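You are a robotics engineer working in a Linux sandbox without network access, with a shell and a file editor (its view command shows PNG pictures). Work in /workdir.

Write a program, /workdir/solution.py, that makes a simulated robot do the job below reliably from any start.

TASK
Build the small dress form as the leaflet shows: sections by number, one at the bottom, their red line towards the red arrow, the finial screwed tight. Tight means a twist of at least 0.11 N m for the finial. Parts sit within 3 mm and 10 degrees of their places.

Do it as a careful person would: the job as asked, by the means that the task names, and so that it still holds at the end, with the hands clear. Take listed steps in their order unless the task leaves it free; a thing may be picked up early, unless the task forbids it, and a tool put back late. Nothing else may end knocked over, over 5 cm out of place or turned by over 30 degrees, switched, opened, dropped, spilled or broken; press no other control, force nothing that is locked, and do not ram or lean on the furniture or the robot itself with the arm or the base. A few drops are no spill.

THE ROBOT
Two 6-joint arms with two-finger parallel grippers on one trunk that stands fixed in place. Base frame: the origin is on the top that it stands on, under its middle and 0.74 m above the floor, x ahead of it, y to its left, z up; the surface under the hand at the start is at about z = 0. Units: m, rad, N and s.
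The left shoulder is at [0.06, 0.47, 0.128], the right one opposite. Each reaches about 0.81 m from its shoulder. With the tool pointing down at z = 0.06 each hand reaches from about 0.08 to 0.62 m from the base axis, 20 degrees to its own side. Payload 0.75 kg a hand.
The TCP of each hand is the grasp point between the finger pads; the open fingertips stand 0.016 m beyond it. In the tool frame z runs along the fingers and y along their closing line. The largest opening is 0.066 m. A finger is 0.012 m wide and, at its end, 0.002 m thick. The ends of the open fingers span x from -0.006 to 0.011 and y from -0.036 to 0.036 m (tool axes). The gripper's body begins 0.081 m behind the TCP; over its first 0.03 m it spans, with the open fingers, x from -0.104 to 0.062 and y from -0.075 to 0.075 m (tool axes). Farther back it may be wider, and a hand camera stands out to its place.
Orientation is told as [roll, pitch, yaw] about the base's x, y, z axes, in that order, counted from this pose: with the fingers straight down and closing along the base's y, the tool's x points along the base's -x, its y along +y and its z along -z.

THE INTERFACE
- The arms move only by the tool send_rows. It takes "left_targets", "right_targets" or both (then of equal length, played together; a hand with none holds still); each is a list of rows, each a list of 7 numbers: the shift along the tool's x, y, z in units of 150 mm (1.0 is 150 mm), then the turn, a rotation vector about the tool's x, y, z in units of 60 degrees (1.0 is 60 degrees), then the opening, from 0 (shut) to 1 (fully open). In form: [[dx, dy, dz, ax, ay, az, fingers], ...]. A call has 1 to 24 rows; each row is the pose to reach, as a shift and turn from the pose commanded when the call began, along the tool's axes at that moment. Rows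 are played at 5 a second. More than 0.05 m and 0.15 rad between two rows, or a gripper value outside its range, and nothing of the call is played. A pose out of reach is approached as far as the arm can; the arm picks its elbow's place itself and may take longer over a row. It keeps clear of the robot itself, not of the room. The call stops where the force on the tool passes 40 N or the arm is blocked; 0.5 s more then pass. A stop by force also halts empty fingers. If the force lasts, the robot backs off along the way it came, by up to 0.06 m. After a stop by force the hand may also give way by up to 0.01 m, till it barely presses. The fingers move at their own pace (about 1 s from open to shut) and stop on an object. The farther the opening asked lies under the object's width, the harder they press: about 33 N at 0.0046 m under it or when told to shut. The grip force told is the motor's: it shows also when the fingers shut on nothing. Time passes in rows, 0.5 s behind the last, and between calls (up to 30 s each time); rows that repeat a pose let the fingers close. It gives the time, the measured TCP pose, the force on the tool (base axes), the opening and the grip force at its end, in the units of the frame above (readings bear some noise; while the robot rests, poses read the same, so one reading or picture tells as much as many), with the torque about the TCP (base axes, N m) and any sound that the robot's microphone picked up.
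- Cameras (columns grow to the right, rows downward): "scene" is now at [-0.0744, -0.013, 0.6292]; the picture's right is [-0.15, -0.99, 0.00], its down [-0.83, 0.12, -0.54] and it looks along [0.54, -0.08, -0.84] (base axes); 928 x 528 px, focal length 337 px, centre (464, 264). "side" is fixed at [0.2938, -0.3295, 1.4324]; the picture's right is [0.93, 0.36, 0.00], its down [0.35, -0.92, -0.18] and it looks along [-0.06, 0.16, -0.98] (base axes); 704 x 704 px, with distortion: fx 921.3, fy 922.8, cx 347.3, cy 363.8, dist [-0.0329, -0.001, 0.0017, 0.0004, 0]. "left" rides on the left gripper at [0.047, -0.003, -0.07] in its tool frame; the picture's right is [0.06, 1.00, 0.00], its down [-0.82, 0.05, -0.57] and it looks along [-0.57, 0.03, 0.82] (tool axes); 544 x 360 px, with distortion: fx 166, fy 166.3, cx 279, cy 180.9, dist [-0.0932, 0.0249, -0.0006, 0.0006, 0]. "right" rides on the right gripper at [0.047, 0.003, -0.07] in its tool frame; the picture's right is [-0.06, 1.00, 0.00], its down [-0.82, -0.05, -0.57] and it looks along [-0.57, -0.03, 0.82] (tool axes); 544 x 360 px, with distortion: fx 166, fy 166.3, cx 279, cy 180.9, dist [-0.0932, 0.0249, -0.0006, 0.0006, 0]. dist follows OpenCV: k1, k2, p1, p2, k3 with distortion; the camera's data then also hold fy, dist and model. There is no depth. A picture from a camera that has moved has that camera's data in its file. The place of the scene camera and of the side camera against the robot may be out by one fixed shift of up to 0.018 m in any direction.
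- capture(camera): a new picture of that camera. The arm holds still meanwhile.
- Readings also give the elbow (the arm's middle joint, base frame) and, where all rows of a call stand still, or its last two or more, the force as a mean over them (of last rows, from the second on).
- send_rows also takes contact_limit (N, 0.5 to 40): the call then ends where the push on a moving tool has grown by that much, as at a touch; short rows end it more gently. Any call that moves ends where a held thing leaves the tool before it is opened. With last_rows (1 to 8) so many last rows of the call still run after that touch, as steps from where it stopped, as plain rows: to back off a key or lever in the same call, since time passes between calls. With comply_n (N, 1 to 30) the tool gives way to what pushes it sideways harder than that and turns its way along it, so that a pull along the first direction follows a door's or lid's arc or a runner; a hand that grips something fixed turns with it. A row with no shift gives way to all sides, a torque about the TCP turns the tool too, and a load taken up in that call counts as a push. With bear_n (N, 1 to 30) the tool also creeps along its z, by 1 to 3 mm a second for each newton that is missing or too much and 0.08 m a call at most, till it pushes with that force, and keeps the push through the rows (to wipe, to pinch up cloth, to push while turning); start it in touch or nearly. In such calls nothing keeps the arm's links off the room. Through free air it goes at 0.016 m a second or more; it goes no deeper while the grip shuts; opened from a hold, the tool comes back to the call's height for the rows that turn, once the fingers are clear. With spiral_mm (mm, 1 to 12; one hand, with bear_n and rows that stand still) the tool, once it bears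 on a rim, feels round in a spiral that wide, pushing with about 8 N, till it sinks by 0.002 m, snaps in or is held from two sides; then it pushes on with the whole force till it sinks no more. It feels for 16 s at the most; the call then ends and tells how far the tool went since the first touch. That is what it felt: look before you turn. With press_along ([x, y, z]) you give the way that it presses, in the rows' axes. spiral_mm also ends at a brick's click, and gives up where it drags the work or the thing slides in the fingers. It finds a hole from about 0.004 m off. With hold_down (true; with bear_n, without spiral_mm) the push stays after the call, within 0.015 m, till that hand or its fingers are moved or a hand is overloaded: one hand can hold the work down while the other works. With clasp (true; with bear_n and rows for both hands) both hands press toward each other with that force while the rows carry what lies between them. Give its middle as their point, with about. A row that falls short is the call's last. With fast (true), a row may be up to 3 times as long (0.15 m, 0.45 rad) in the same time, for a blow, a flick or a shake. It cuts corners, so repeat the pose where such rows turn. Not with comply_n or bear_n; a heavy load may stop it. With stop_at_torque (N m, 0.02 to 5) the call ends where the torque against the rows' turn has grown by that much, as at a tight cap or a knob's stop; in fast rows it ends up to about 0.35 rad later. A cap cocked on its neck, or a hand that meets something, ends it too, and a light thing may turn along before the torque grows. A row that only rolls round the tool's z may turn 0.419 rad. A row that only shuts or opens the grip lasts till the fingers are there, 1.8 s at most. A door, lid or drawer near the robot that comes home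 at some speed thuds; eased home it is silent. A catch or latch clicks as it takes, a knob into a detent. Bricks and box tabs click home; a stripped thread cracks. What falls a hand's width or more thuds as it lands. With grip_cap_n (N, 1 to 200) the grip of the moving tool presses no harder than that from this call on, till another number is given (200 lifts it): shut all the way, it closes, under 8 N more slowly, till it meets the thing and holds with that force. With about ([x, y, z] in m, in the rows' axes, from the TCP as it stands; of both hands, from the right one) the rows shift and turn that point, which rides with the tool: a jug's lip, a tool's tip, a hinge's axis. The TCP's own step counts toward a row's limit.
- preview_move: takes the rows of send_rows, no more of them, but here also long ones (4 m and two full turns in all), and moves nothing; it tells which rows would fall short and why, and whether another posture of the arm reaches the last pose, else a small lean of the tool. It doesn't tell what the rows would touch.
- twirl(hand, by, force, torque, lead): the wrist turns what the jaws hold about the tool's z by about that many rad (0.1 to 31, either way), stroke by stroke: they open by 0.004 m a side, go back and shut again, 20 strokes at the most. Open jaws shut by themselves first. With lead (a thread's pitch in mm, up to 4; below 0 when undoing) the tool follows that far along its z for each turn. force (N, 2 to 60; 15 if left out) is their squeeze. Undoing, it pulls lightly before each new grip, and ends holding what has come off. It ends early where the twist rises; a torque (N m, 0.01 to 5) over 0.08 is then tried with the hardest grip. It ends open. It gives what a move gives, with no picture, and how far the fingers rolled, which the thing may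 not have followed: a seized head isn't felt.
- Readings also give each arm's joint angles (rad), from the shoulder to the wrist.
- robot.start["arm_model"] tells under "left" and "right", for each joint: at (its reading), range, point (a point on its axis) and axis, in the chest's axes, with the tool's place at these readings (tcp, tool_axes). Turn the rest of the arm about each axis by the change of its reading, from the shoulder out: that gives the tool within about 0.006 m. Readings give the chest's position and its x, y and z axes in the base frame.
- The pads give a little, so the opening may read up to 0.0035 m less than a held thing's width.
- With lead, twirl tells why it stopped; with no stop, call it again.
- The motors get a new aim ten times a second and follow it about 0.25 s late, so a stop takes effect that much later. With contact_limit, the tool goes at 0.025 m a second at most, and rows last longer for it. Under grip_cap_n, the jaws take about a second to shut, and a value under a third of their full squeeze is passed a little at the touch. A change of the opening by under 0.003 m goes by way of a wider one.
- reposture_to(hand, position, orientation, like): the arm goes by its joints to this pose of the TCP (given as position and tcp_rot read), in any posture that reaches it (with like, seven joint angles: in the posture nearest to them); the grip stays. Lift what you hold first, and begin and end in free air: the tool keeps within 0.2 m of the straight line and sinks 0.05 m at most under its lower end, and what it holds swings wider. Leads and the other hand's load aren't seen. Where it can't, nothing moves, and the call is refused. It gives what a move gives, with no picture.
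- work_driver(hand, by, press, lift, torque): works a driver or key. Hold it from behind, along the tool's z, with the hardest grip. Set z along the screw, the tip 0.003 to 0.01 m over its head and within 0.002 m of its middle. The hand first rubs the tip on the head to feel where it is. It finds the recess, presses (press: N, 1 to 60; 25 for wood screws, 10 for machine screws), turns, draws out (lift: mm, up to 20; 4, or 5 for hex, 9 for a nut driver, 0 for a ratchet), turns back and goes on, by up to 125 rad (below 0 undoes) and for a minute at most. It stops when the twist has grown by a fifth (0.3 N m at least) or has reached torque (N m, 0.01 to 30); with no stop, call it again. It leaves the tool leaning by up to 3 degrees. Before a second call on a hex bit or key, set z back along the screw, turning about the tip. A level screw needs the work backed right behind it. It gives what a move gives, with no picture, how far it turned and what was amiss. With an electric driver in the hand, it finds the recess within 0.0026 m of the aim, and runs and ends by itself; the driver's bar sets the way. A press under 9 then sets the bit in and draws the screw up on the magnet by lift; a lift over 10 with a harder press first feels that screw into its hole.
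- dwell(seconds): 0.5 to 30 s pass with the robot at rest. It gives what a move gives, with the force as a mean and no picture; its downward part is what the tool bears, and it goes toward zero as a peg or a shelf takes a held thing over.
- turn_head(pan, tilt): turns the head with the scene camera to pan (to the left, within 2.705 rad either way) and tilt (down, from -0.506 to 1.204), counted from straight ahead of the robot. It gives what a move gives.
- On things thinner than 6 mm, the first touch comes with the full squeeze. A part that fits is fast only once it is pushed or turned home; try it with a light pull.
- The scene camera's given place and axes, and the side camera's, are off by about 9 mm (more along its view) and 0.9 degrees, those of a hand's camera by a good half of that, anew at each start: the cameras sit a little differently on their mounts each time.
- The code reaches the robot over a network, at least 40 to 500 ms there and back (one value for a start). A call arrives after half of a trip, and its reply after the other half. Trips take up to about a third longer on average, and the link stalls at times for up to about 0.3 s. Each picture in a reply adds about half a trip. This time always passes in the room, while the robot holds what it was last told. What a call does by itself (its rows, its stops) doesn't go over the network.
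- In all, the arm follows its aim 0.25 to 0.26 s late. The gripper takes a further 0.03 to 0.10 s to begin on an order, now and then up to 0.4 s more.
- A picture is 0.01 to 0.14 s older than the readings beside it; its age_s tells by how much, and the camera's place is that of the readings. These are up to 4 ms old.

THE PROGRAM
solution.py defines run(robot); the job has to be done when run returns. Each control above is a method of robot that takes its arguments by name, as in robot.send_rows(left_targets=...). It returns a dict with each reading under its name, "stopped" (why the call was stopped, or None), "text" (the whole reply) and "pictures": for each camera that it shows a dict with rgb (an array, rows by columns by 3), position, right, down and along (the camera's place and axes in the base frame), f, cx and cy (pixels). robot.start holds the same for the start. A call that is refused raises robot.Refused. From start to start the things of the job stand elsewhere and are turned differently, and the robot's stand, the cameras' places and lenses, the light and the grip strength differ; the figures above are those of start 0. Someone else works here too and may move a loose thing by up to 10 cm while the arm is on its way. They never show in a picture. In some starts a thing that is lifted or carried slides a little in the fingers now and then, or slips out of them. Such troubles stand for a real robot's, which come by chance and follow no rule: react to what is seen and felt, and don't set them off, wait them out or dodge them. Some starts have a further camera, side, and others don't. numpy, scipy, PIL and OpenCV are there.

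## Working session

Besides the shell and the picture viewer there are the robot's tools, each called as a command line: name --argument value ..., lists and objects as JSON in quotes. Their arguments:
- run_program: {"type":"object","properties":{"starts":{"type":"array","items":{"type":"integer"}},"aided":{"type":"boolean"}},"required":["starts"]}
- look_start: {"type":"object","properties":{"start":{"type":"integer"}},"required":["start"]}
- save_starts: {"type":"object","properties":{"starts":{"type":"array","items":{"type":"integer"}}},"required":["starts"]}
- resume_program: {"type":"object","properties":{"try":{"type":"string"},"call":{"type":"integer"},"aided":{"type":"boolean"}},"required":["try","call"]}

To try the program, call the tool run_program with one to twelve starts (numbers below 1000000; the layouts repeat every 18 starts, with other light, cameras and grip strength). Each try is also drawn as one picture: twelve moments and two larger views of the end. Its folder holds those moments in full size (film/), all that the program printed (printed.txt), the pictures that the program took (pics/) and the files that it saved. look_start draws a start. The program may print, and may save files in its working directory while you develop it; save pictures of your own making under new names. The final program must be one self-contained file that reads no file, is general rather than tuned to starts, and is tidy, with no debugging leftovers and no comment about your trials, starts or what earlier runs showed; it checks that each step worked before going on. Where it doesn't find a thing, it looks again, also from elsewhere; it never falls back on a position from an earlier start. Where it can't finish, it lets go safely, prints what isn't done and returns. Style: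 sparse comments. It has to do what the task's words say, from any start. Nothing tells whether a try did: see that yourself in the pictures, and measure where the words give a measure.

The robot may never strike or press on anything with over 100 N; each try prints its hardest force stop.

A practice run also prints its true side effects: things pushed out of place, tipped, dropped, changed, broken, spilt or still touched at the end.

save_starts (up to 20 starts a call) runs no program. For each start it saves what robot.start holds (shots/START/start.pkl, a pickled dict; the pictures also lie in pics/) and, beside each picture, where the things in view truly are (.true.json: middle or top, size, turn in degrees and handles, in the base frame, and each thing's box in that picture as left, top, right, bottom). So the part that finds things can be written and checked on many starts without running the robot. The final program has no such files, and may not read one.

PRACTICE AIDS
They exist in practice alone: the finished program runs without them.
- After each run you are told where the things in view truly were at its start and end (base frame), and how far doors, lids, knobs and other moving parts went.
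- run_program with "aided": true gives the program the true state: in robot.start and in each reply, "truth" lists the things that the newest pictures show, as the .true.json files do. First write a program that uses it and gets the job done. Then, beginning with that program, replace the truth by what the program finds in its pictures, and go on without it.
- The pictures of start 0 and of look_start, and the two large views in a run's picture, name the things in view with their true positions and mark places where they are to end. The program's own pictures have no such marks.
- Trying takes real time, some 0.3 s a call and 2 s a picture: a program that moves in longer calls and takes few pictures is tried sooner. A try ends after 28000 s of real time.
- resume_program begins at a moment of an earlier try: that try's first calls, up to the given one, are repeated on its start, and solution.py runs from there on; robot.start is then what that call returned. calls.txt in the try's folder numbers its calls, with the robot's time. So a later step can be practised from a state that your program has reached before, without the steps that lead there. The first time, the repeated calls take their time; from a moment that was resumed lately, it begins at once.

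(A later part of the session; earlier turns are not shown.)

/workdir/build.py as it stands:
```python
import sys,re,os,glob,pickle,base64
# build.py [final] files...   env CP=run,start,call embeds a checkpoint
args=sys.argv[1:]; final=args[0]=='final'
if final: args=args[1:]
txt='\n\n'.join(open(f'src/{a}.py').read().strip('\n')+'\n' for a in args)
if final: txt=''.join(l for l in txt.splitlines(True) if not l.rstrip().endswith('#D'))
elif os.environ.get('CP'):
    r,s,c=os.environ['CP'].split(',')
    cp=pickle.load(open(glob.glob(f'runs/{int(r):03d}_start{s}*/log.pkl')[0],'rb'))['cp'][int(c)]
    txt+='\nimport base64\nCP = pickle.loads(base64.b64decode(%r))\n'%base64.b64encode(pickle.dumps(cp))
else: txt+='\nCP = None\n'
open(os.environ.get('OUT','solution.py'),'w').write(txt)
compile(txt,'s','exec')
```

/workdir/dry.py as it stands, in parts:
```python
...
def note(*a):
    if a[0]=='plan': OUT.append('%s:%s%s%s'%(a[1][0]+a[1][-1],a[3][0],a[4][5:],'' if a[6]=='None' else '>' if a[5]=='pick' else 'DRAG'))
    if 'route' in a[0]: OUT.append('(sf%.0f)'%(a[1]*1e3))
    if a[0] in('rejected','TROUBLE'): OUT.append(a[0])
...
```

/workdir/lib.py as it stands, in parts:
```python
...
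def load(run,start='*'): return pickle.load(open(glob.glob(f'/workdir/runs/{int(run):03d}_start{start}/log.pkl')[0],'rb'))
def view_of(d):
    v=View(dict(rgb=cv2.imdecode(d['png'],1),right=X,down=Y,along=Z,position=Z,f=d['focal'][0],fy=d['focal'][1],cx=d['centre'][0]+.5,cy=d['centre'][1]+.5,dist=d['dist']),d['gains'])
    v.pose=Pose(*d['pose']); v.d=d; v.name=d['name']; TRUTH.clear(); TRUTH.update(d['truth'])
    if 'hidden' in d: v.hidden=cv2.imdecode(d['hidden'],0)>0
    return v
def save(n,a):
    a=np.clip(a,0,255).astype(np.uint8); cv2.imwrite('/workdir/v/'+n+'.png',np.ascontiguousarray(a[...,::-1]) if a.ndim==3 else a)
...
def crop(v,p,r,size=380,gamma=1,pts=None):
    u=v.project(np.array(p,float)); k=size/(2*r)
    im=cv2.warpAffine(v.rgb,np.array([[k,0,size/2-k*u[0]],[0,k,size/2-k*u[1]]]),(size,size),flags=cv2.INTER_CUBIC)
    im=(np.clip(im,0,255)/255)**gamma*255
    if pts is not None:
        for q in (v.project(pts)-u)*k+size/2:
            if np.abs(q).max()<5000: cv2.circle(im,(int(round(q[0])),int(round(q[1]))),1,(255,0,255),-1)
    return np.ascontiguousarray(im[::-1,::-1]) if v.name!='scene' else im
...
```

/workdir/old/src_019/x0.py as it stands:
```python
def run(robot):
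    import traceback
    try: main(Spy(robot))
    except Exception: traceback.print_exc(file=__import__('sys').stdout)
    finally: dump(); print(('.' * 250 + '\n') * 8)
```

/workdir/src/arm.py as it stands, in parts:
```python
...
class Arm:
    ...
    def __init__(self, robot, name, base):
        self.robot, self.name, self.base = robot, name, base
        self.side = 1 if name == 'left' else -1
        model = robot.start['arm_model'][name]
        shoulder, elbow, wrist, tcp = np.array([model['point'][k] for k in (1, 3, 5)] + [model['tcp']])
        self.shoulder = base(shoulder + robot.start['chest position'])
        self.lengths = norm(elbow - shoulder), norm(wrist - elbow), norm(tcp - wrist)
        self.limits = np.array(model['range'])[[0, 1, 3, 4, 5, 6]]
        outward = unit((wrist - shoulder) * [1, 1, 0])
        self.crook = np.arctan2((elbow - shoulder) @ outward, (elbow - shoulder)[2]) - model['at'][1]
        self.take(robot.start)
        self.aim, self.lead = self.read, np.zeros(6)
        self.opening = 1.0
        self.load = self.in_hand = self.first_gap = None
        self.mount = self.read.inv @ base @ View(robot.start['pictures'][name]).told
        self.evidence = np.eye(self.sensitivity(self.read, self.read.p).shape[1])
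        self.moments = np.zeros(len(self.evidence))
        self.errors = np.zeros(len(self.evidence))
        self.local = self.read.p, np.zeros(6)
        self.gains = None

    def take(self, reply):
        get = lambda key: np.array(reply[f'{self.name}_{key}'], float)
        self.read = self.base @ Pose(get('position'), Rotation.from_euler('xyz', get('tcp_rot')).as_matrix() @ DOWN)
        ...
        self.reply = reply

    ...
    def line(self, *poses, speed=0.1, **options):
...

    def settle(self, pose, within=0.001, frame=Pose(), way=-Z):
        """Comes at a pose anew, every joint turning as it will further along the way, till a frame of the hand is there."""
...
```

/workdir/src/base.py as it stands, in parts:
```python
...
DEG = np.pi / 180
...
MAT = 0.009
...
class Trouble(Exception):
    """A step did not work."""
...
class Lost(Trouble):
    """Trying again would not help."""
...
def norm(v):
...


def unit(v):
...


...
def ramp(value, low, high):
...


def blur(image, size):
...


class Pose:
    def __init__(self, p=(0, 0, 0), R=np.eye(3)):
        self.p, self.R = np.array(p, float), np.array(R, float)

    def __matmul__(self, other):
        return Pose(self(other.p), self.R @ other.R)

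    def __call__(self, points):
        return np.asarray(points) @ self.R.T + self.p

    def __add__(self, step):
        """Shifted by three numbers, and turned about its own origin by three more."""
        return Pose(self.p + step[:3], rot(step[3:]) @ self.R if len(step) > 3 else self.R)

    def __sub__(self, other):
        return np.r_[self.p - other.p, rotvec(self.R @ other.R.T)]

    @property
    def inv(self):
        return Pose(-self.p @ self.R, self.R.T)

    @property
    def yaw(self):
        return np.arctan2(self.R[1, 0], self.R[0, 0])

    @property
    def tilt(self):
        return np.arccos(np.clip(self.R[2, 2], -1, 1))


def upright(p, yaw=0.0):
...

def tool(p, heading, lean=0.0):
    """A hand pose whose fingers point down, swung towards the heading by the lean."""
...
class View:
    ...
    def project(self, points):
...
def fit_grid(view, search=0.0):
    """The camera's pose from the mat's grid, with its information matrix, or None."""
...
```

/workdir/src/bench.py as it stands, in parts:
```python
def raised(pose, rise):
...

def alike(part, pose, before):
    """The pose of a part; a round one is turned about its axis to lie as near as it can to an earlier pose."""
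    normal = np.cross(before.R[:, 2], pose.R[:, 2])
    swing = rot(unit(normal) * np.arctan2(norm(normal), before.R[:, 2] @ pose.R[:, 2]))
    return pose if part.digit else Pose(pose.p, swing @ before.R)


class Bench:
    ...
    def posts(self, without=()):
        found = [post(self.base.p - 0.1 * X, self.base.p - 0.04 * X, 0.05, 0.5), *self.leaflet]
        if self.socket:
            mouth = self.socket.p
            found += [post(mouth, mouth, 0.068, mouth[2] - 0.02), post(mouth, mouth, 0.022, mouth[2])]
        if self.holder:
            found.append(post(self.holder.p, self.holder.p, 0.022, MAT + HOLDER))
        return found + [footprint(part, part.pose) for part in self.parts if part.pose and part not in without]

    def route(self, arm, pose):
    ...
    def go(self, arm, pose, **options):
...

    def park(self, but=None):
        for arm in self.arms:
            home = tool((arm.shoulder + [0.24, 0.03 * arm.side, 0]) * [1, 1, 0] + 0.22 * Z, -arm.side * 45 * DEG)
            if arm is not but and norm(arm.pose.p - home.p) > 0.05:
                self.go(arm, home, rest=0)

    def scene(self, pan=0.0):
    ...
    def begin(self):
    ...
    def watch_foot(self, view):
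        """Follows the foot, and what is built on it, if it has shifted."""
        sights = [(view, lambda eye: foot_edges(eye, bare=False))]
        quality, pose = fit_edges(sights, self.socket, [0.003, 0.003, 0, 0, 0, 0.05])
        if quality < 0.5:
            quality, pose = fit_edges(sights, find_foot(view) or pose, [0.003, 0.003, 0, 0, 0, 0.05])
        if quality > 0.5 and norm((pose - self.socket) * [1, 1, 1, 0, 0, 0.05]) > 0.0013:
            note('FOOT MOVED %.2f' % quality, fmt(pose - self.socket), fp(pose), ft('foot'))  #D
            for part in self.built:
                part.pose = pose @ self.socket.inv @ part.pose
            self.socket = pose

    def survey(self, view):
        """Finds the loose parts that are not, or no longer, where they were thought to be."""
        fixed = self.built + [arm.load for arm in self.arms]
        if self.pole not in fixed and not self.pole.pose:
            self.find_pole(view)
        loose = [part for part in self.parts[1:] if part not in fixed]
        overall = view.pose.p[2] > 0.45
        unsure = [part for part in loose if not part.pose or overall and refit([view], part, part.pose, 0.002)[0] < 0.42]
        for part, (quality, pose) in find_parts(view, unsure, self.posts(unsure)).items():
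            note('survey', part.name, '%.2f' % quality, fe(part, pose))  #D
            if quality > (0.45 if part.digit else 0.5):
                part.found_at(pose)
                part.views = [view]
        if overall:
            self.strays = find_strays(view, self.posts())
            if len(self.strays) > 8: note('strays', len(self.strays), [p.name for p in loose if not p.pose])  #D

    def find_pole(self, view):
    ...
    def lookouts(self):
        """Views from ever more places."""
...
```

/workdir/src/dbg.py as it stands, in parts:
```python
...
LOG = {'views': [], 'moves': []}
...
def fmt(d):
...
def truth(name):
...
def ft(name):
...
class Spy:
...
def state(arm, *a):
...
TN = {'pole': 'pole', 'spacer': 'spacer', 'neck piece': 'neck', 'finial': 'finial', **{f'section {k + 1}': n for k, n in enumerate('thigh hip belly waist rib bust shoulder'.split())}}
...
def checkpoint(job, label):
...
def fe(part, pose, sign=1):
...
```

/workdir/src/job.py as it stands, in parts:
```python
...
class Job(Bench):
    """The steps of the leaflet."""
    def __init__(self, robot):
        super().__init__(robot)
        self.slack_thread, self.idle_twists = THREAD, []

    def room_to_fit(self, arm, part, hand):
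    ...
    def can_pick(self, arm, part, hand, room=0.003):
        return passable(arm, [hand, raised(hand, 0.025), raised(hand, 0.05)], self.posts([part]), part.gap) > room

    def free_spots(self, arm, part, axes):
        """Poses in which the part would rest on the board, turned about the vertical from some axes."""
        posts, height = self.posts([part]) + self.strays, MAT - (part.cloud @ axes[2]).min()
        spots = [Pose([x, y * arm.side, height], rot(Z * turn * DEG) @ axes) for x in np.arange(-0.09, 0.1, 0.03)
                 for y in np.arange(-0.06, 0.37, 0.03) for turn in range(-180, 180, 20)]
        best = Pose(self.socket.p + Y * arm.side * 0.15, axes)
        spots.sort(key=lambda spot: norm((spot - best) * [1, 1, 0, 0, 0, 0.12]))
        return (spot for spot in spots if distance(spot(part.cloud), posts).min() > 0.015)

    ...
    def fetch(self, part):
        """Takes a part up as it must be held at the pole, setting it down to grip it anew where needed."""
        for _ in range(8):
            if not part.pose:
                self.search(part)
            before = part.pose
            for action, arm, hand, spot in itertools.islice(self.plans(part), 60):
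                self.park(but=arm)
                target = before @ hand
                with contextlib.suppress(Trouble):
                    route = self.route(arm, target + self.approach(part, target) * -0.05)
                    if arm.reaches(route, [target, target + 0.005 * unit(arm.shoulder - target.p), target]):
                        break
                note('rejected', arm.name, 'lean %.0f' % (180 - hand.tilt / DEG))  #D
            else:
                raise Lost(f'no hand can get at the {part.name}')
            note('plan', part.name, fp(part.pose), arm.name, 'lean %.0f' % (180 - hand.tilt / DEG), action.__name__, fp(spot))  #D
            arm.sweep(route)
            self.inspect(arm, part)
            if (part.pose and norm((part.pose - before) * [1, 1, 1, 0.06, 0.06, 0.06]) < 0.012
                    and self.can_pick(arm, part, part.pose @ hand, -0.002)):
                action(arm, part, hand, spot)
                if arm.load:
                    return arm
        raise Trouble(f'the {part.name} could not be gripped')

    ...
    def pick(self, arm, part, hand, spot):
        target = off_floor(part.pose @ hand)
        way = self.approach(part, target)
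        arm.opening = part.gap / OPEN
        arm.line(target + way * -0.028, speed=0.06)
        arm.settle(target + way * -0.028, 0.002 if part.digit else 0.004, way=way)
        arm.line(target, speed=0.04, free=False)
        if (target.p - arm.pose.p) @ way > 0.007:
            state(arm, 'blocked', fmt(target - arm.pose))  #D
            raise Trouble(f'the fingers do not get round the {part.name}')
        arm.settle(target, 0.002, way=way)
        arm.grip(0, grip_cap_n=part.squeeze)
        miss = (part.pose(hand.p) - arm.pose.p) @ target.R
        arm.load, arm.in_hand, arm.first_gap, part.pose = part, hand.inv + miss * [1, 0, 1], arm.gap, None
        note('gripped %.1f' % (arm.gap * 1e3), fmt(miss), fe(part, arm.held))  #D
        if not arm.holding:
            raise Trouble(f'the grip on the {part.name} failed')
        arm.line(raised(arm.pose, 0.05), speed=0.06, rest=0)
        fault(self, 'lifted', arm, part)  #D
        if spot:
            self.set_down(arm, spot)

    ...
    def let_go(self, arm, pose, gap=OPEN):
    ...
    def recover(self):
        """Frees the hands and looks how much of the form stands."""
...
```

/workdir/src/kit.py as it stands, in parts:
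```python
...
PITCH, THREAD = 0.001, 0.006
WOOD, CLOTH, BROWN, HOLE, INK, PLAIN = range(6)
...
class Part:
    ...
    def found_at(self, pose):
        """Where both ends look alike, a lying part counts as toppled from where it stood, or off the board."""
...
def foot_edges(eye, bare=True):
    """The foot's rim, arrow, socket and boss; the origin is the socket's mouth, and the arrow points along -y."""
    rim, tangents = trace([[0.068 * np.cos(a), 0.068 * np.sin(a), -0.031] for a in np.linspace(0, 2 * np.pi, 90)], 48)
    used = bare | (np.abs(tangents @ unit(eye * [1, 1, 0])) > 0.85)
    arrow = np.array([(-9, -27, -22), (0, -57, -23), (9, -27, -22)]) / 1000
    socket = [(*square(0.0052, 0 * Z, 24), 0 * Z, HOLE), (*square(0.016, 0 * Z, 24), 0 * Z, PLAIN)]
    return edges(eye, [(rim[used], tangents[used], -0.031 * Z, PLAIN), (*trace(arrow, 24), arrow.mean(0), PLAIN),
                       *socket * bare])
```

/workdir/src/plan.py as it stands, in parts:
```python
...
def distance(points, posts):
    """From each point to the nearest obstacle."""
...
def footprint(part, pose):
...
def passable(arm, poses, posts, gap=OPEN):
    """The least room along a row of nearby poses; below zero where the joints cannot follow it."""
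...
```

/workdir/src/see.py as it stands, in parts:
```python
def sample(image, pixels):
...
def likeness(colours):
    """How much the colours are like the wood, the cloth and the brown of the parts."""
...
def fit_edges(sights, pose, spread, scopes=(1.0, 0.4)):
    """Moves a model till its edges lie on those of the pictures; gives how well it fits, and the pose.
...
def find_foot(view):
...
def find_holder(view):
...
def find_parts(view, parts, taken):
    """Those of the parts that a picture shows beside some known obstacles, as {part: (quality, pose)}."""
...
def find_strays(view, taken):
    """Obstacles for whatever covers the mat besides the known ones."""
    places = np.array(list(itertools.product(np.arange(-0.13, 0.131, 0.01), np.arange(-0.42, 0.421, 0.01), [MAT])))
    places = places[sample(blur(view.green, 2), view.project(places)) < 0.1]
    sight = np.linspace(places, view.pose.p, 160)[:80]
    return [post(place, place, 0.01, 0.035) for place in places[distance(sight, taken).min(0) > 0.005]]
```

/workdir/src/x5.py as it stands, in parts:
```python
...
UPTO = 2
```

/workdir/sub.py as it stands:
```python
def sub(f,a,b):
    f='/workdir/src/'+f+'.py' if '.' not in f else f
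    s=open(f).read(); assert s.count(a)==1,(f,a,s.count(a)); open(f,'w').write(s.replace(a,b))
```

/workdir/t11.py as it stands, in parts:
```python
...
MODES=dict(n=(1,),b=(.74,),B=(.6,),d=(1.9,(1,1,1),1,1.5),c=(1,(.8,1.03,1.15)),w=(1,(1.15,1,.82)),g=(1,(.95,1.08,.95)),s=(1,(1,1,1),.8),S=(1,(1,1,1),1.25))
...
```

```bash
cd /workdir && python3 - <<'E'
from sub import sub
sub('see','''def likeness(colours):
    """How much the colours are like the wood, the cloth and the brown of the parts."""
    r, g, b = np.moveaxis(np.log(colours + 8), -1, 0)
    red, warm = colours[..., 0], r - b
    return np.array([ramp(warm, 0.42, 0.56) * ramp(red, 60, 100) * ramp(r - g, 0.5, 0.36),
''','''def likeness(view, colours):
    """How much the colours are like the wood, the cloth and the brown of the parts, allowing for over-exposure."""
    r, g, b = np.moveaxis(np.log(colours + 8), -1, 0)
    clipped = ramp(colours / view.gains, 238, 250)
    r = r + clipped[..., 0] * np.maximum(g + 0.6 * (g - b) - r, 0)
    red, warm = colours[..., 0], r - b
    return np.array([ramp(warm + 0.3 * clipped[..., 1], 0.42, 0.56) * ramp(red, 60, 100) * ramp(r - g, 0.5, 0.36),
''')
sub('see','likeness(inside)[kind]) * (1 - 0.6 * likeness(outside)','likeness(view, inside)[kind]) * (1 - 0.6 * likeness(view, outside)')
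sub('see','likeness(colours)[WOOD]','likeness(view, colours)[WOOD]')
sub('see','likeness(colours)[WOOD if','likeness(view, colours)[WOOD if')
sub('see','likeness(colours)[part.side]','likeness(view, colours)[part.side]')
E
export OMP_NUM_THREADS=1; (timeout 550 python3 t11.py nbBcg 22:6 22:10 > o1 2>&1 ;python3 t11.py o 0:104 >> o1 2>&1  ) & timeout 550 python3 t11.py nbBcg 22:32 22:34 > o2 2>&1; python3 t11.py o 25:41 >> o2 2>&1; wait; cat o1 o2
```

```text
22:6 n grid 0.0 board 1 foot 0.2 hold 0.9(52) leaf 13 71 65 63 63 66 66 59 61 68 72!5,-0
22:6 b grid 0.0 board 1 foot 0.2 hold 1.2(51) leaf 15 71 63 60 61 65 64 57 55 65 72!5,-0
22:6 B grid 0.0 board 1 foot 0.2 hold 1.0(45) leaf NONE 71 59 53 55 62 60 53 51 54 72!5,-0
22:6 c grid 0.0 board 2 foot 0.2 hold 0.8(52) leaf 13 71 65 63 63 66 66 59 61 68 72!5,-0
22:6 g grid 0.0 board 1 foot 0.3 hold 0.7(52) leaf 13 71 65 63 63 66 66 60 61 68 71!5,-0
22:10 n grid 0.2 board 1 foot 0.3 hold 0.3(54) leaf 11 65 54 66 69 65 68 68 64 75 77
22:10 b grid 0.2 board 1 foot 0.5 hold 0.7(53) leaf 11 65 53 63 66 62 67 65 59 68 77
22:10 B grid 0.2 board 4 foot 0.7 hold 0.4(48) leaf NONE 65 44 61 60 58 66 61 50 31!210,-0 77
22:10 c grid 0.2 board 1 foot 0.4 hold 0.8(54) leaf 15 65 53 66 69 64 68 68 63 75 77
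22:10 g grid 0.1 board 1 foot 0.3 hold 0.3(54) leaf 15 65 53 66 69 64 68 68 63 75 77
0:104 o grid 0.0 board 3 foot NONE hold 0.6(44) leaf 10 71 60 48 54 60 62 57 52 58 77
22:32 n grid 0.1 board 0 foot 0.2 hold 0.5(57) leaf 10 78 70 63 67 70 69 70 65 73 84
22:32 b grid 0.1 board 0 foot 0.2 hold 0.3(56) leaf 15 78 69 61 65 68 68 67 61 73 84
22:32 B grid 0.1 board 0 foot 0.2 hold 0.6(52) leaf NONE 78 67 58 61 66 68 65 52 66 84
22:32 c grid 0.1 board 0 foot 0.2 hold 0.4(57) leaf 10 78 70 64 67 70 69 71 65 73 84
22:32 g grid 0.1 board 0 foot 0.2 hold 0.4(57) leaf 10 78 70 63 67 70 69 71 65 73 84
22:34 n grid 0.1 board 1 foot 0.2 hold 1.0(51) leaf 16 73 55 61 60 57 63 66 60 53!8,0 79
22:34 b grid 0.1 board 1 foot 0.2 hold 1.3(50) leaf 18 73 53 59 59 55 61 64 55 53!8,0 79
22:34 B grid 0.1 board 1 foot NONE hold 1.5(47) leaf NONE 73 44 52 55 49 58 61 46 31!342,0 79
22:34 c grid 0.1 board 1 foot 0.2 hold 1.3(51) leaf 16 73 54 61 60 57 63 66 59 53!8,0 79
22:34 g grid 0.0 board 1 foot 0.0 hold 1.3(51) leaf 16 73 54 61 60 57 63 65 60 52 79
25:41 o grid 1.4 board 1 foot 0.2 hold 0.2(56) leaf 12 66 54 63 64 69 65 67 58 68 82
```

```bash
cd /workdir && cat > t13.py <<'E'
from lib import *
rows=[]
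for d in load(0)['views']:
    if d['name']!='scene': continue
    v=view_of(d); S=upright([-.05,0,.043],-90*DEG)
    c=sample(blur(v.rgb,.7),v.project(S(np.array([[0,-.035,-.022],[.02,-.04,-.023]]))))
    if c[0,0]>1.2*c[0,1]+10: rows.append((c[0,0]/(c[0,1]+8),d['start'],c.round()))
rows.sort(key=lambda r:r[0])
for r in rows[:6]+rows[-2:]: print('%.2f'%r[0],r[1],*r[2])
d=[d for d in load(0)['views'] if d['name']=='scene' and d['start']==104][0]; v=view_of(d); print(find_foot(v),LOG['q']); print(fit_edges([(v,foot_edges)],S,[0.004, 0.004, 0, 0, 0, .1])[0])
E
python3 t13.py
```

```text
1.95 104 [161.  75.  71.] [112. 110. 107.]
2.24 41 [188.  76.  73.] [104. 103.  99.]
2.37 28 [218.  84.  82.] [114. 111. 108.]
2.60 118 [217.  76.  72.] [110. 105. 104.]
2.60 9 [221.  77.  75.] [109. 105. 103.]
2.66 128 [233.  80.  78.] [113. 110. 107.]
3.46 26 [251.  65.  62.] [98. 96. 94.]
3.50 152 [259.  66.  65.] [101.  99.  97.]
None []
0.6341893
```

```bash
cd /workdir && python3 - <<'E'
from sub import sub
sub('see','''        return blur(ramp(colours[..., 0] / (colours[..., 1] + 8), 1.6, 2.2), 2) * blur(colours[..., 1] < 100, 8)
''','''        red, green = colours[..., 0], colours[..., 1]
        return blur(ramp(red / (green + 8), 1.45, 1.85) * (red > 120), 2) * blur(green < 135, 8)
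''')
sub('see','(blur(view.rgb, 1).min(2) > brightness).astype','(blur(view.raw, 1) > np.minimum(brightness / view.gains, 248)).all(2).astype')
E
cat > t13.py <<'E'
from lib import *
from t11 import leaf
for d in load(0)['views']:
    if d['name']!='scene' or d['start']%2!=int(sys.argv[1]): continue
    v=view_of(d); o=[]
    f=find_foot(v); o.append('NONE' if f is None else '%.1f'%(norm(f.p-[-.05,0,.043])*1e3)); bad=f is None or norm(f.p-[-.05,0,.043])>.0012 or max(LOG['q'])<.45
    f=find_holder(v); o.append('NONE' if f is None else '%.1f(%.0f)'%(norm(f.p-[.07,.16,.009])*1e3,max(LOG['q'])*100)); bad|=f is None or norm(f.p-[.07,.16,.009])>.002 or max(LOG['q'])<.42
    if bad: print(d['start'],*o); save('s%d'%d['start'],crop(v,[0,.08,.03],90,240))
E
rm -f v/s[0-9]*.png; export OMP_NUM_THREADS=1; python3 t13.py 0 > o1 & python3 t13.py 1 > o2; wait; cat o1 o2; python3 t11.py B 22:6 22:10 >o1 & python3 t11.py B 22:32 22:34 > o2; wait; cat o1 o2
```

```text
22:6 B grid 0.0 board 1 foot 0.2 hold 1.0(45) leaf 13 71 59 53 55 62 60 53 51 54 72!5,-0
22:10 B grid 0.2 board 4 foot 0.5 hold 0.4(48) leaf 13 65 44 61 60 58 66 61 50 31!210,-0 77
22:32 B grid 0.1 board 0 foot 0.2 hold 0.6(52) leaf 13 78 67 58 61 66 68 65 52 66 84
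22:34 B grid 0.1 board 1 foot 0.2 hold 1.5(47) leaf 15 73 44 52 55 49 58 61 46 31!342,0 79
```

```bash
cd /workdir && export OMP_NUM_THREADS=1; mkdir -p /tmp/s1; A=$(ls shots | grep '^[0-9]*$' | sort -n | awk '$1%2==0{printf "0:%s ",$1}'); B=$(ls shots | grep '^[0-9]*$' | sort -n | awk '$1%2==1{printf "0:%s ",$1}'); timeout 570 python3 t11.py o $A > o1 2>&1 & timeout 570 python3 t11.py o $B > o2 2>&1; wait; cat o1 o2 | wc -l; cat o1 o2 | awk '{bad=0; for(i=13;i<=NF;i++) if($i ~ /!/ && $i+0>40 || ($i+0<50 && $i !~ /[!M]/)) bad=1; if(bad) {printf "%s",$1; for(i=13;i<=NF;i++) printf " %s",$i; print ""}}'; cat o1 o2 | grep -o MISS | wc -l
```

```text
79
0:2 78 68 68 67 69 68 62 63 74 81!7,0
0:4 72 62 62 61 65 64 60 62 70 77!5,0
0:14 35!863,0 63 56 61 63 62 64 60 68 44!865,0
0:22 77 70 66 67 69 70 66 66 76 82!5,-0
0:24 73 66 64 62 64 66 62 62 69 75!5,-0
0:28 69 49 52 59 56 62 58 55 73 78
0:104 71 60 48 54 60 62 57 52 58 77
0:106 71 54 62 62 58 62 67 60 55!11,-0 80
0:110 82 70 69 70 71 70 63 64 77 82!7,-0
0:112 71 60 62 59 61 60 57 59 71 78!5,0
0:114 71 66 66 64 67 67 61 63 69 76!5,-0
0:128 74 61 58 61 63 62 50 57 70 77!6,-0
0:130 73 62 62 61 64 64 60 61 73 78!5,0
0:136 48 49 63 61 58 61 62 62 73 76
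0:13 76 67 66 67 62 66 67 64 74 47!5,-0
0:21 73 66 64 62 51 65 67 63 65 76!6,0
0:135 63 70 65 71 68 64 68 64 41!503,-0 80
0
```

```bash
cd /workdir && python3 - <<'E'
from sub import sub
sub('see','''    places = np.array(list(itertools.product(np.arange(-0.13, 0.131, 0.01), np.arange(-0.42, 0.421, 0.01), [MAT])))
    places = places[sample(blur(view.green, 2), view.project(places)) < 0.1]
''','''    places = np.array(list(itertools.product(np.linspace(-0.13, 0.13, 19), np.linspace(-0.42, 0.42, 59), [MAT])))
    places = places[sample(blur(1 - view.green, 2), view.project(places)) > 0.9]
''')
sub('bench','''        return found + [footprint(part, part.pose) for part in self.parts if part.pose and part not in without]
''','''        found += [footprint(part, part.pose) for part in self.parts if part.pose and part not in without]
        return found + self.strays
''')
sub('bench','''    def park(self, but=None):
        for arm in self.arms:
            home = tool((arm.shoulder + [0.24, 0.03 * arm.side, 0]) * [1, 1, 0] + 0.22 * Z, -arm.side * 45 * DEG)
            if arm is not but and norm(arm.pose.p - home.p) > 0.05:
                self.go(arm, home, rest=0)
''','''    def park(self, but=None):
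        for arm in self.arms:
            if arm is not but and not arm.parked:
                self.go(arm, arm.home, rest=0)
''')
sub('arm','''        self.take(robot.start)
''','''        self.home = tool([*self.shoulder[:2] + [0.24, 0.03 * self.side], 0.22], -self.side * 45 * DEG)
        self.take(robot.start)
''')
sub('arm','''    @property
    def held(self):
''','''    @property
    def parked(self):
        return norm(self.pose.p - self.home.p) < 0.05

    @property
    def held(self):
''')
sub('bench','''        for part, (quality, pose) in find_parts(view, unsure, self.posts(unsure)).items():
            note('survey', part.name, '%.2f' % quality, fe(part, pose))  #D
            if quality > (0.45 if part.digit else 0.5):
                part.found_at(pose)
                part.views = [view]
        if overall:
            self.strays = find_strays(view, self.posts())
            if len(self.strays) > 8: note('strays', len(self.strays), [p.name for p in loose if not p.pose])  #D
''','''        strays, self.strays = self.strays, []
        loads = [footprint(arm.load, arm.held) for arm in self.arms if arm.load]
        for part, (quality, pose) in find_parts(view, unsure, self.posts(unsure) + loads).items():
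            note('survey', part.name, '%.2f' % quality, fe(part, pose))  #D
            if quality > (0.45 if part.digit else 0.5):
                part.found_at(pose)
                part.views = [view]
                strays = [stray for stray in strays if norm(stray[:2] - pose.p[:2]) > part.reach + 0.03]
        self.strays = find_strays(view, self.posts()) if overall and all(arm.parked for arm in self.arms) else strays
        if self.strays: note('strays', len(self.strays), fmt(self.strays[0][:2]), [p.name for p in loose if not p.pose])  #D
''')
sub('job','''        self.slack_thread, self.idle_twists = THREAD, []
''','''        self.slack_thread, self.idle_twists, self.blocked = THREAD, [], []
''')
sub('job','''        return passable(arm, [hand, raised(hand, 0.025), raised(hand, 0.05)], self.posts([part]), part.gap) > room
''','''        return (all(apart(hand, other) > 0.02 for other in self.blocked) and
                passable(arm, [hand, raised(hand, 0.025), raised(hand, 0.05)], self.posts([part]), part.gap) > room)
''')
sub('job','self.posts([part]) + self.strays, MAT','self.posts([part]), MAT')
sub('job','''            if (part.pose and norm((part.pose - before) * [1, 1, 1, 0.06, 0.06, 0.06]) < 0.012
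                    and self.can_pick(arm, part, part.pose @ hand, -0.002)):
''','''            if part.pose and apart(part.pose, before) < 0.012 and self.can_pick(arm, part, part.pose @ hand, -0.002):
''')
sub('bench','''def alike(''','''def apart(a, b):
    """How far two poses differ, a radian counting as 6 cm."""
    return norm((a - b) * np.repeat([1, 0.06], 3))


def alike(''')
sub('bench','norm((pose - self.socket) * [1, 1, 1, 0, 0, 0.05]) > 0.0013','apart(pose, self.socket) > 0.0015')
sub('job','''            else:
                raise Lost(f'no hand can get at the {part.name}')
''','''            else:
                if not self.strays + self.blocked:
                    raise Lost(f'no hand can get at the {part.name}')
                self.strays, self.blocked = [], []
                continue
''')
sub('job','''        arm.line(target + way * -0.028, speed=0.06)
        arm.settle(target + way * -0.028, 0.002 if part.digit else 0.004, way=way)
        arm.line(target, speed=0.04, free=False)
        if (target.p - arm.pose.p) @ way > 0.007:
            state(arm, 'blocked', fmt(target - arm.pose))  #D
            raise Trouble(f'the fingers do not get round the {part.name}')
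        arm.settle(target, 0.002, way=way)
''','''        self.blocked.append(target)
        for short, within in (0.028, 0.002 if part.digit else 0.004), (0, 0.002):
            stop = target + way * -short
            arm.line(stop, speed=0.04 + short, free=False)
            if norm(arm.torque) > 1.2 or (stop.p - arm.pose.p) @ way > 0.007 + short:
                state(arm, 'blocked', fmt(stop - arm.pose))  #D
                raise Trouble(f'the fingers do not get round the {part.name}')
            arm.settle(stop, within, way=way)
        self.blocked.pop()
''')
E
grep -h "FOOT MOVED" runs/02[25]*/printed.txt | cut -c1-170
```

```text
  66   151s v24 FOOT MOVED 0.70 [1.1 -0.0 0.0 | 0.0 0.0 1.2] [-49.2 0.1 43.0] yaw -89.0 tilt 0.0 (true [-50.0 0.0 26.0] yaw -90 tilt 0)
 503  1120s v82 FOOT MOVED 0.69 [-1.0 -0.0 0.0 | 0.0 0.0 -1.0] [-50.1 0.0 43.0] yaw -90.0 tilt 0.0 (true [-50.0 0.0 26.0] yaw -90 tilt 0)
  44    92s v19 FOOT MOVED 0.69 [1.9 -0.0 0.0 | 0.0 0.0 1.3] [-48.3 0.0 43.0] yaw -88.6 tilt 0.0 (true [-50.0 0.0 26.0] yaw -90 tilt 0)
  63   142s v23 FOOT MOVED 0.71 [-0.4 -0.0 0.0 | 0.0 0.0 -1.7] [-48.7 0.0 43.0] yaw -90.3 tilt 0.0 (true [-50.0 0.0 26.0] yaw -90 tilt 0)
```

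```bash
cd /workdir && cat > t14.py <<'E'
from lib import *
S=upright([-.05,0,.043],-90*DEG)
for a in sys.argv[1:]:
    r,s=a.split(':'); o=[]
    V=[d for d in load(r,s)['views'] if d['name']=='scene'][1:]
    for d in V[:4]+V[4::5]:
        v=view_of(dict(d,gains=None)); v.pose=fit_grid(v)[0]
        q,p=fit_edges([(v,lambda e:foot_edges(e,False))],S,[.003,.003,0,0,0,.05]); T=truth('foot'); e=p-T
        o.append('%.1f,%.1f,%.1f'%(e[0]*1e3,e[1]*1e3,e[5]/DEG))
    print(a,*o)
E
export OMP_NUM_THREADS=1; python3 t14.py 25:41 22:6 22:10 22:5 22:15 22:34 > o1 & python3 t14.py 22:35 22:19 22:25 22:26 22:30 22:31 22:32 > o2; wait; cat o1 o2
```

```text
25:41 1.7,0.1,1.6 1.7,0.1,1.5 0.9,0.1,0.3 1.4,-0.1,-0.5 1.4,-0.0,-0.5 0.7,-0.1,0.2
22:6 0.5,0.2,0.1 0.4,0.2,-0.0 0.1,0.1,-0.0 0.3,0.1,0.0 0.2,0.1,-0.0 0.2,0.0,0.1 0.3,0.0,-0.0 0.2,0.0,-0.0 0.2,0.1,0.0
22:10 0.1,0.2,0.1 0.3,0.3,0.2 0.5,0.2,0.2 0.4,0.2,0.3 0.4,0.2,0.2 0.3,0.1,0.1 0.3,0.1,0.2 0.3,0.2,0.1
22:5 0.2,0.1,0.1 0.4,0.2,0.2 0.2,0.1,0.2 0.3,0.1,0.0 0.2,0.1,0.1 0.2,0.1,0.2 0.1,0.2,0.3 0.2,0.4,0.2
22:15 -0.2,0.1,-0.1 0.1,0.1,0.1 -0.1,0.0,0.0 -0.1,-0.1,-0.2 -0.2,0.1,-0.2 -0.2,-0.0,-0.1 -0.3,0.0,-0.2 -0.1,0.2,-0.1
22:34 0.2,0.2,0.2 0.3,0.1,0.2 0.3,0.1,0.2 0.3,-0.1,0.0 0.3,0.1,0.2 0.1,-0.0,0.2 0.2,0.2,0.2 0.3,-0.0,0.2 0.3,0.0,0.2
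22:35 0.3,0.2,0.1 0.3,0.2,0.1 0.3,0.2,0.2 0.2,0.1,0.2 0.4,0.1,0.3 0.0,0.0,0.1 0.4,0.1,0.4 0.1,0.1,0.2 0.1,0.1,0.1
22:19 0.1,0.2,0.2 0.2,0.2,0.2 0.2,0.1,0.1 0.3,0.3,0.3 0.3,0.2,0.3 0.0,0.0,0.3 0.4,0.1,0.3 0.3,0.2,0.3 0.1,0.1,0.1 0.2,0.1,0.3
22:25 0.3,0.1,0.1 -0.1,0.1,0.0 0.3,0.2,0.1 0.4,0.0,0.1 0.1,0.1,0.2 0.2,0.2,0.1 0.4,0.2,0.2 0.3,0.1,0.1 0.2,0.2,0.2 0.1,0.1,-0.0
22:26 0.6,0.3,0.6 0.8,0.4,0.8 0.8,0.2,0.5 0.8,0.2,0.9 0.7,0.3,0.5 0.9,0.2,0.4 0.9,0.1,0.4 0.9,0.2,0.6 0.8,0.3,0.5
22:30 0.5,0.2,1.0 -0.1,-0.1,-0.1 0.4,-0.0,0.3 0.6,0.1,0.8 0.3,0.1,0.4 0.3,-0.1,0.3 0.3,0.0,0.4 0.3,0.1,0.4 -0.0,-0.1,-0.2
22:31 0.7,0.0,0.2 0.6,-0.0,0.0 0.4,0.0,0.0 0.6,-0.0,-0.1 0.8,0.0,0.1 0.6,0.1,0.1 0.7,0.1,-0.2 0.8,0.3,0.2
22:32 0.1,-0.0,0.2 0.2,-0.0,0.0 0.2,-0.1,0.2 0.2,-0.1,0.2 0.2,-0.1,0.3 0.2,0.1,0.4 -0.1,0.1,0.2 0.1,0.2,0.2 0.1,0.0,0.0
```

```bash
cd /workdir && python3 - <<'E'
from sub import sub
sub('t14.py','''        q,p=fit_edges([(v,lambda e:foot_edges(e,False))]''','''        q,p=fit_edges([(v,lambda e:[a[:72] for a in foot_edges(e)])]''')
E
export OMP_NUM_THREADS=1; python3 t14.py 25:41 22:6 22:10 22:5 22:15 22:34 > o1 & python3 t14.py 22:35 22:19 22:25 22:26 22:30 22:31 22:32 > o2; wait; cat o1 o2
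```

```text
25:41 2.7,-0.0,1.0 2.5,0.1,0.9 2.8,0.1,1.2 2.8,0.0,0.7 2.9,0.2,1.2 2.8,0.1,-0.1
22:6 1.8,0.3,0.2 1.8,0.3,0.0 1.8,0.2,0.1 1.9,0.3,0.2 1.9,0.3,0.1 -0.3,0.1,0.1 -0.6,-0.1,-0.0 -0.2,0.1,-0.0 -0.3,0.2,0.2
22:10 2.5,0.7,0.7 2.4,0.9,0.8 2.6,0.7,0.8 2.6,0.6,0.7 2.5,0.7,0.5 -0.3,-0.0,0.1 -0.5,-0.1,-0.1 -0.5,0.1,0.1
22:5 2.6,0.9,1.0 2.9,0.8,1.0 2.2,0.1,0.4 2.5,0.6,0.8 2.6,0.8,1.2 -0.3,0.1,0.1 -0.3,0.3,0.2 -0.3,0.5,0.4
22:15 2.5,0.0,0.4 -0.2,-0.0,-0.1 2.6,-0.1,0.3 2.5,-0.3,0.2 2.5,0.1,0.7 -0.7,0.1,-0.0 -1.0,0.2,0.3 -0.7,0.3,0.1
22:34 2.2,0.2,0.2 2.3,0.3,0.4 2.2,0.1,0.2 2.3,0.0,0.2 2.3,0.1,0.2 -0.7,-0.0,-0.0 -0.5,0.1,0.1 -0.7,-0.1,0.1 -0.6,-0.2,-0.1
22:35 2.5,0.2,0.3 -0.3,0.0,0.0 2.5,0.3,0.4 2.3,0.3,0.5 2.5,0.3,0.5 -0.7,0.4,0.6 -0.4,0.3,0.6 -0.5,0.5,0.7 -0.8,-0.1,-0.1
22:19 2.5,0.4,0.3 1.7,0.5,0.7 -0.5,-0.1,-0.3 2.8,0.5,0.5 2.6,0.3,0.4 -0.2,0.0,0.2 -0.2,0.1,0.2 -0.3,-0.0,0.2 -0.4,0.0,0.1 -0.4,0.0,0.3
22:25 1.7,-0.4,-0.5 -0.2,0.0,-0.0 2.0,-0.2,-0.1 1.8,-0.3,-0.2 1.9,-0.2,-0.3 -0.5,0.1,0.1 -0.4,0.4,0.3 -0.4,0.1,0.1 -0.5,0.2,0.2 -0.6,0.4,0.2
22:26 2.6,0.5,1.2 2.4,0.4,0.1 2.6,0.5,0.5 2.5,0.3,1.2 2.5,0.6,0.7 -0.7,0.1,0.3 -0.5,-0.1,0.1 -0.5,0.1,0.3 2.6,0.4,1.1
22:30 2.3,-0.0,0.8 2.1,-0.0,0.0 1.8,0.1,-0.0 2.3,-0.0,0.9 2.3,-0.0,0.8 -0.7,-0.1,0.2 2.1,0.1,0.3 -0.6,-0.1,0.1 -0.6,0.1,-0.2
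22:31 2.5,0.1,0.1 2.5,-0.1,-0.2 2.6,0.2,0.1 2.6,0.1,0.1 2.6,0.1,-0.1 -0.2,0.2,0.4 -0.7,-0.1,-0.2 -0.4,0.2,0.1
22:32 2.4,0.4,0.5 1.3,-0.1,0.1 2.3,0.4,0.7 2.5,0.2,0.6 2.5,0.2,-0.0 -0.3,-0.1,0.3 -0.4,0.1,0.4 -0.2,0.2,0.1 -0.5,0.1,0.3
```

```bash
cd /workdir && python3 - <<'E'
from sub import sub
sub('t14.py','''lambda e:[a[:72] for a in foot_edges(e)])''','''lambda e:foot_edges(e,False))''')
sub('kit','used = bare | (np.abs(tangents @ unit(eye * [1, 1, 0])) > 0.85)','used = rim @ unit(eye * [1, 1, 0]) > -0.03')
E
export OMP_NUM_THREADS=1; python3 t14.py 25:41 22:6 22:15 22:34 > o1 & python3 t14.py  22:26 22:30 22:31  > o2; wait; cat o1 o2; cat > t13.py <<'E'
from lib import *
E=[]
for d in load(0)['views']:
    if d['name']!='scene' or d['start']%2!=int(sys.argv[1]): continue
    v=view_of(d); f=find_foot(v); E.append([*(f.p-[-.05,0,.043])[:2]*1e3,f.yaw/DEG+90,max(LOG['q'])])
E=np.array(E);print(E.mean(0),E.std(0),E.min(0),E.max(0))
E
python3 t13.py 0 > o1 & python3 t13.py 1 > o2; wait; cat o1 o2
```

```text
25:41 -0.7,0.1,0.2 -0.6,0.1,0.2 -0.7,0.0,0.2 -0.7,0.0,0.1 -0.6,0.0,0.3 -0.6,0.1,0.2
22:6 -0.5,0.1,0.0 -0.4,0.2,-0.1 -0.5,0.0,-0.1 -0.5,0.1,-0.0 -0.5,0.1,-0.0 -0.5,-0.1,0.1 -0.5,-0.1,0.1 -0.5,-0.1,-0.0 -0.5,-0.0,-0.1
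22:15 -0.9,0.0,0.1 -0.9,0.1,0.1 -0.9,0.1,0.1 -0.8,-0.0,-0.1 -0.9,0.1,0.1 -0.9,-0.0,0.0 -0.9,0.1,0.0 -0.7,0.2,-0.1
22:34 -0.7,0.1,0.0 -0.6,0.0,0.1 -0.6,-0.0,0.1 -0.6,-0.0,0.2 -0.7,-0.1,0.1 -0.7,-0.1,-0.0 -0.6,0.1,0.1 -0.7,-0.0,0.1 -0.7,-0.1,0.1
22:26 -0.9,0.2,-0.1 -0.9,0.1,-0.1 -0.9,0.0,-0.1 -0.8,0.1,0.0 -0.9,0.0,-0.2 -0.8,0.1,0.2 -0.7,-0.1,0.1 -0.8,-0.0,0.2 -0.8,-0.1,-0.4
22:30 -0.9,0.0,-0.3 -0.7,-0.1,-0.1 -0.8,-0.1,0.1 -0.7,-0.1,-0.3 -0.7,-0.0,0.1 -0.7,-0.1,0.2 -0.7,-0.0,-0.0 -0.6,0.0,-0.2 -0.9,-0.0,-0.2
22:31 -0.8,0.1,0.1 -0.7,0.1,0.2 -0.6,0.1,0.1 -0.7,0.1,0.2 -0.8,0.1,0.1 -0.6,0.2,0.2 -0.7,0.3,0.3 -0.6,0.4,0.3
[-0.49  0.04  0.    0.68] [0.15 0.13 0.23 0.02] [-0.82 -0.27 -0.97  0.64] [-0.11  0.28  0.52  0.73]
[-0.49  0.09  0.06  0.69] [0.18 0.15 0.26 0.02] [-0.82 -0.27 -1.    0.64] [0.02 0.44 0.74 0.72]
```

```bash
cd /workdir && sed -i 's/0.068 \* np.sin(a), -0.031\]/0.068 * np.sin(a), -0.0325]/; s/-0.031 \* Z, PLAIN/-0.0325 * Z, PLAIN/' src/kit.py; export OMP_NUM_THREADS=1; python3 t14.py 25:41 22:6 > o1 & python3 t14.py  22:26 22:15  > o2; wait; cat o1 o2; python3 t13.py 0 > o1 & python3 t13.py 1 > o2; wait; cat o1 o2
```

```text
25:41 -0.0,0.1,0.1 0.0,0.0,0.1 -0.1,0.0,0.1 0.1,-0.2,-0.6 0.0,-0.0,0.2 -0.0,0.1,0.4
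22:6 0.0,0.1,-0.1 0.1,0.2,-0.0 -0.0,0.1,-0.1 0.1,0.2,0.0 0.1,0.2,0.1 -0.0,0.0,-0.0 0.1,-0.1,-0.1 0.1,0.1,0.1 0.0,0.1,-0.0
22:26 -0.1,0.3,0.8 -0.1,0.3,-0.1 -0.0,0.2,1.0 -0.1,0.1,-0.2 -0.1,0.1,-0.2 -0.0,0.1,0.4 -0.1,-0.0,0.2 -0.1,0.1,0.3 -0.1,-0.0,-0.1
22:15 -0.2,0.0,-0.1 -0.1,-0.0,-0.1 -0.2,-0.1,-0.1 -0.1,-0.0,0.1 -0.2,0.0,-0.2 -0.2,-0.1,-0.2 -0.2,0.0,-0.0 -0.2,0.1,-0.1
[-0.13  0.07  0.02  0.68] [0.17 0.16 0.2  0.02] [-0.66 -0.31 -0.78  0.64] [0.11 0.49 0.38 0.73]
[-0.13  0.06  0.07  0.69] [0.14 0.14 0.29 0.02] [-0.47 -0.27 -1.12  0.64] [0.15 0.41 0.93 0.73]
```

```bash
cd /workdir && cat > src/x6.py <<'E'
def run(robot):
    robot = Spy(robot); job = Job(robot); job.begin()
    rng = np.random.default_rng(int(abs(robot.start['left_position'][0]) * 1e4))
    ks = rng.permutation(7)[:4] + 2
    for n, k in enumerate([*ks, 0]):
        part = job.parts[k]
        try:
            arm = job.fetch(part)
            if k == 0:
                job.go(arm, arm.pose + (job.socket.p - arm.held.p) * [1, 1, 0] * rng.uniform(0.2, 1) + 0.02 * Z, rest=0)
            elif n == 3:
                job.go(arm, raised(job.socket, 0.25) @ arm.in_hand.inv + Y * arm.side * 0.12, rest=0)
            else:
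                spot = max(itertools.islice(job.free_spots(arm, part, job.socket.R), 300), key=lambda s: distance(s.p[None], job.posts()).min())
                for h in rng.permutation(12) * 30:
                    P = tool(spot.p + 0.05 * Z, h * DEG, -(112 - (180 - arm.in_hand.tilt / DEG)) * DEG)
                    for up in (0, 0.02, 0.04):
                        if passable(arm, [raised(P, up)], job.posts()) > 0.01: break
                    else: continue
                    job.go(arm, raised(P, up)); break
            job.let_go(arm, None)
            arm.line(raised(arm.pose, 0.03))
            job.park(); v = job.scene()
            job.strays = []; job.strays = find_strays(v, job.posts())
            note('RESULT', part.name, ft(TN[part.name]))
        except Trouble as t:
            note('RESULT', part.name, t); job.recover()
    checkpoint(job, 'dropped')
    for v in job.lookouts(): pass
E
python3 build.py base dbg arm kit see plan bench job x6 x0; sed -i "s/print((' ' \* 250 + '\\\\n') \* 9 + '.')/print(' ' * 2400 + '.')/" src/x0.py; cat src/x0.py; python3 build.py base dbg arm kit see plan bench job x6 x0
```

```text
plain_run = run
def run(robot):
    import traceback
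    try: plain_run(robot)
    except Exception: traceback.print_exc(file=__import__('sys').stdout)
    finally: dump(); print(' ' * 2400 + '.')
```

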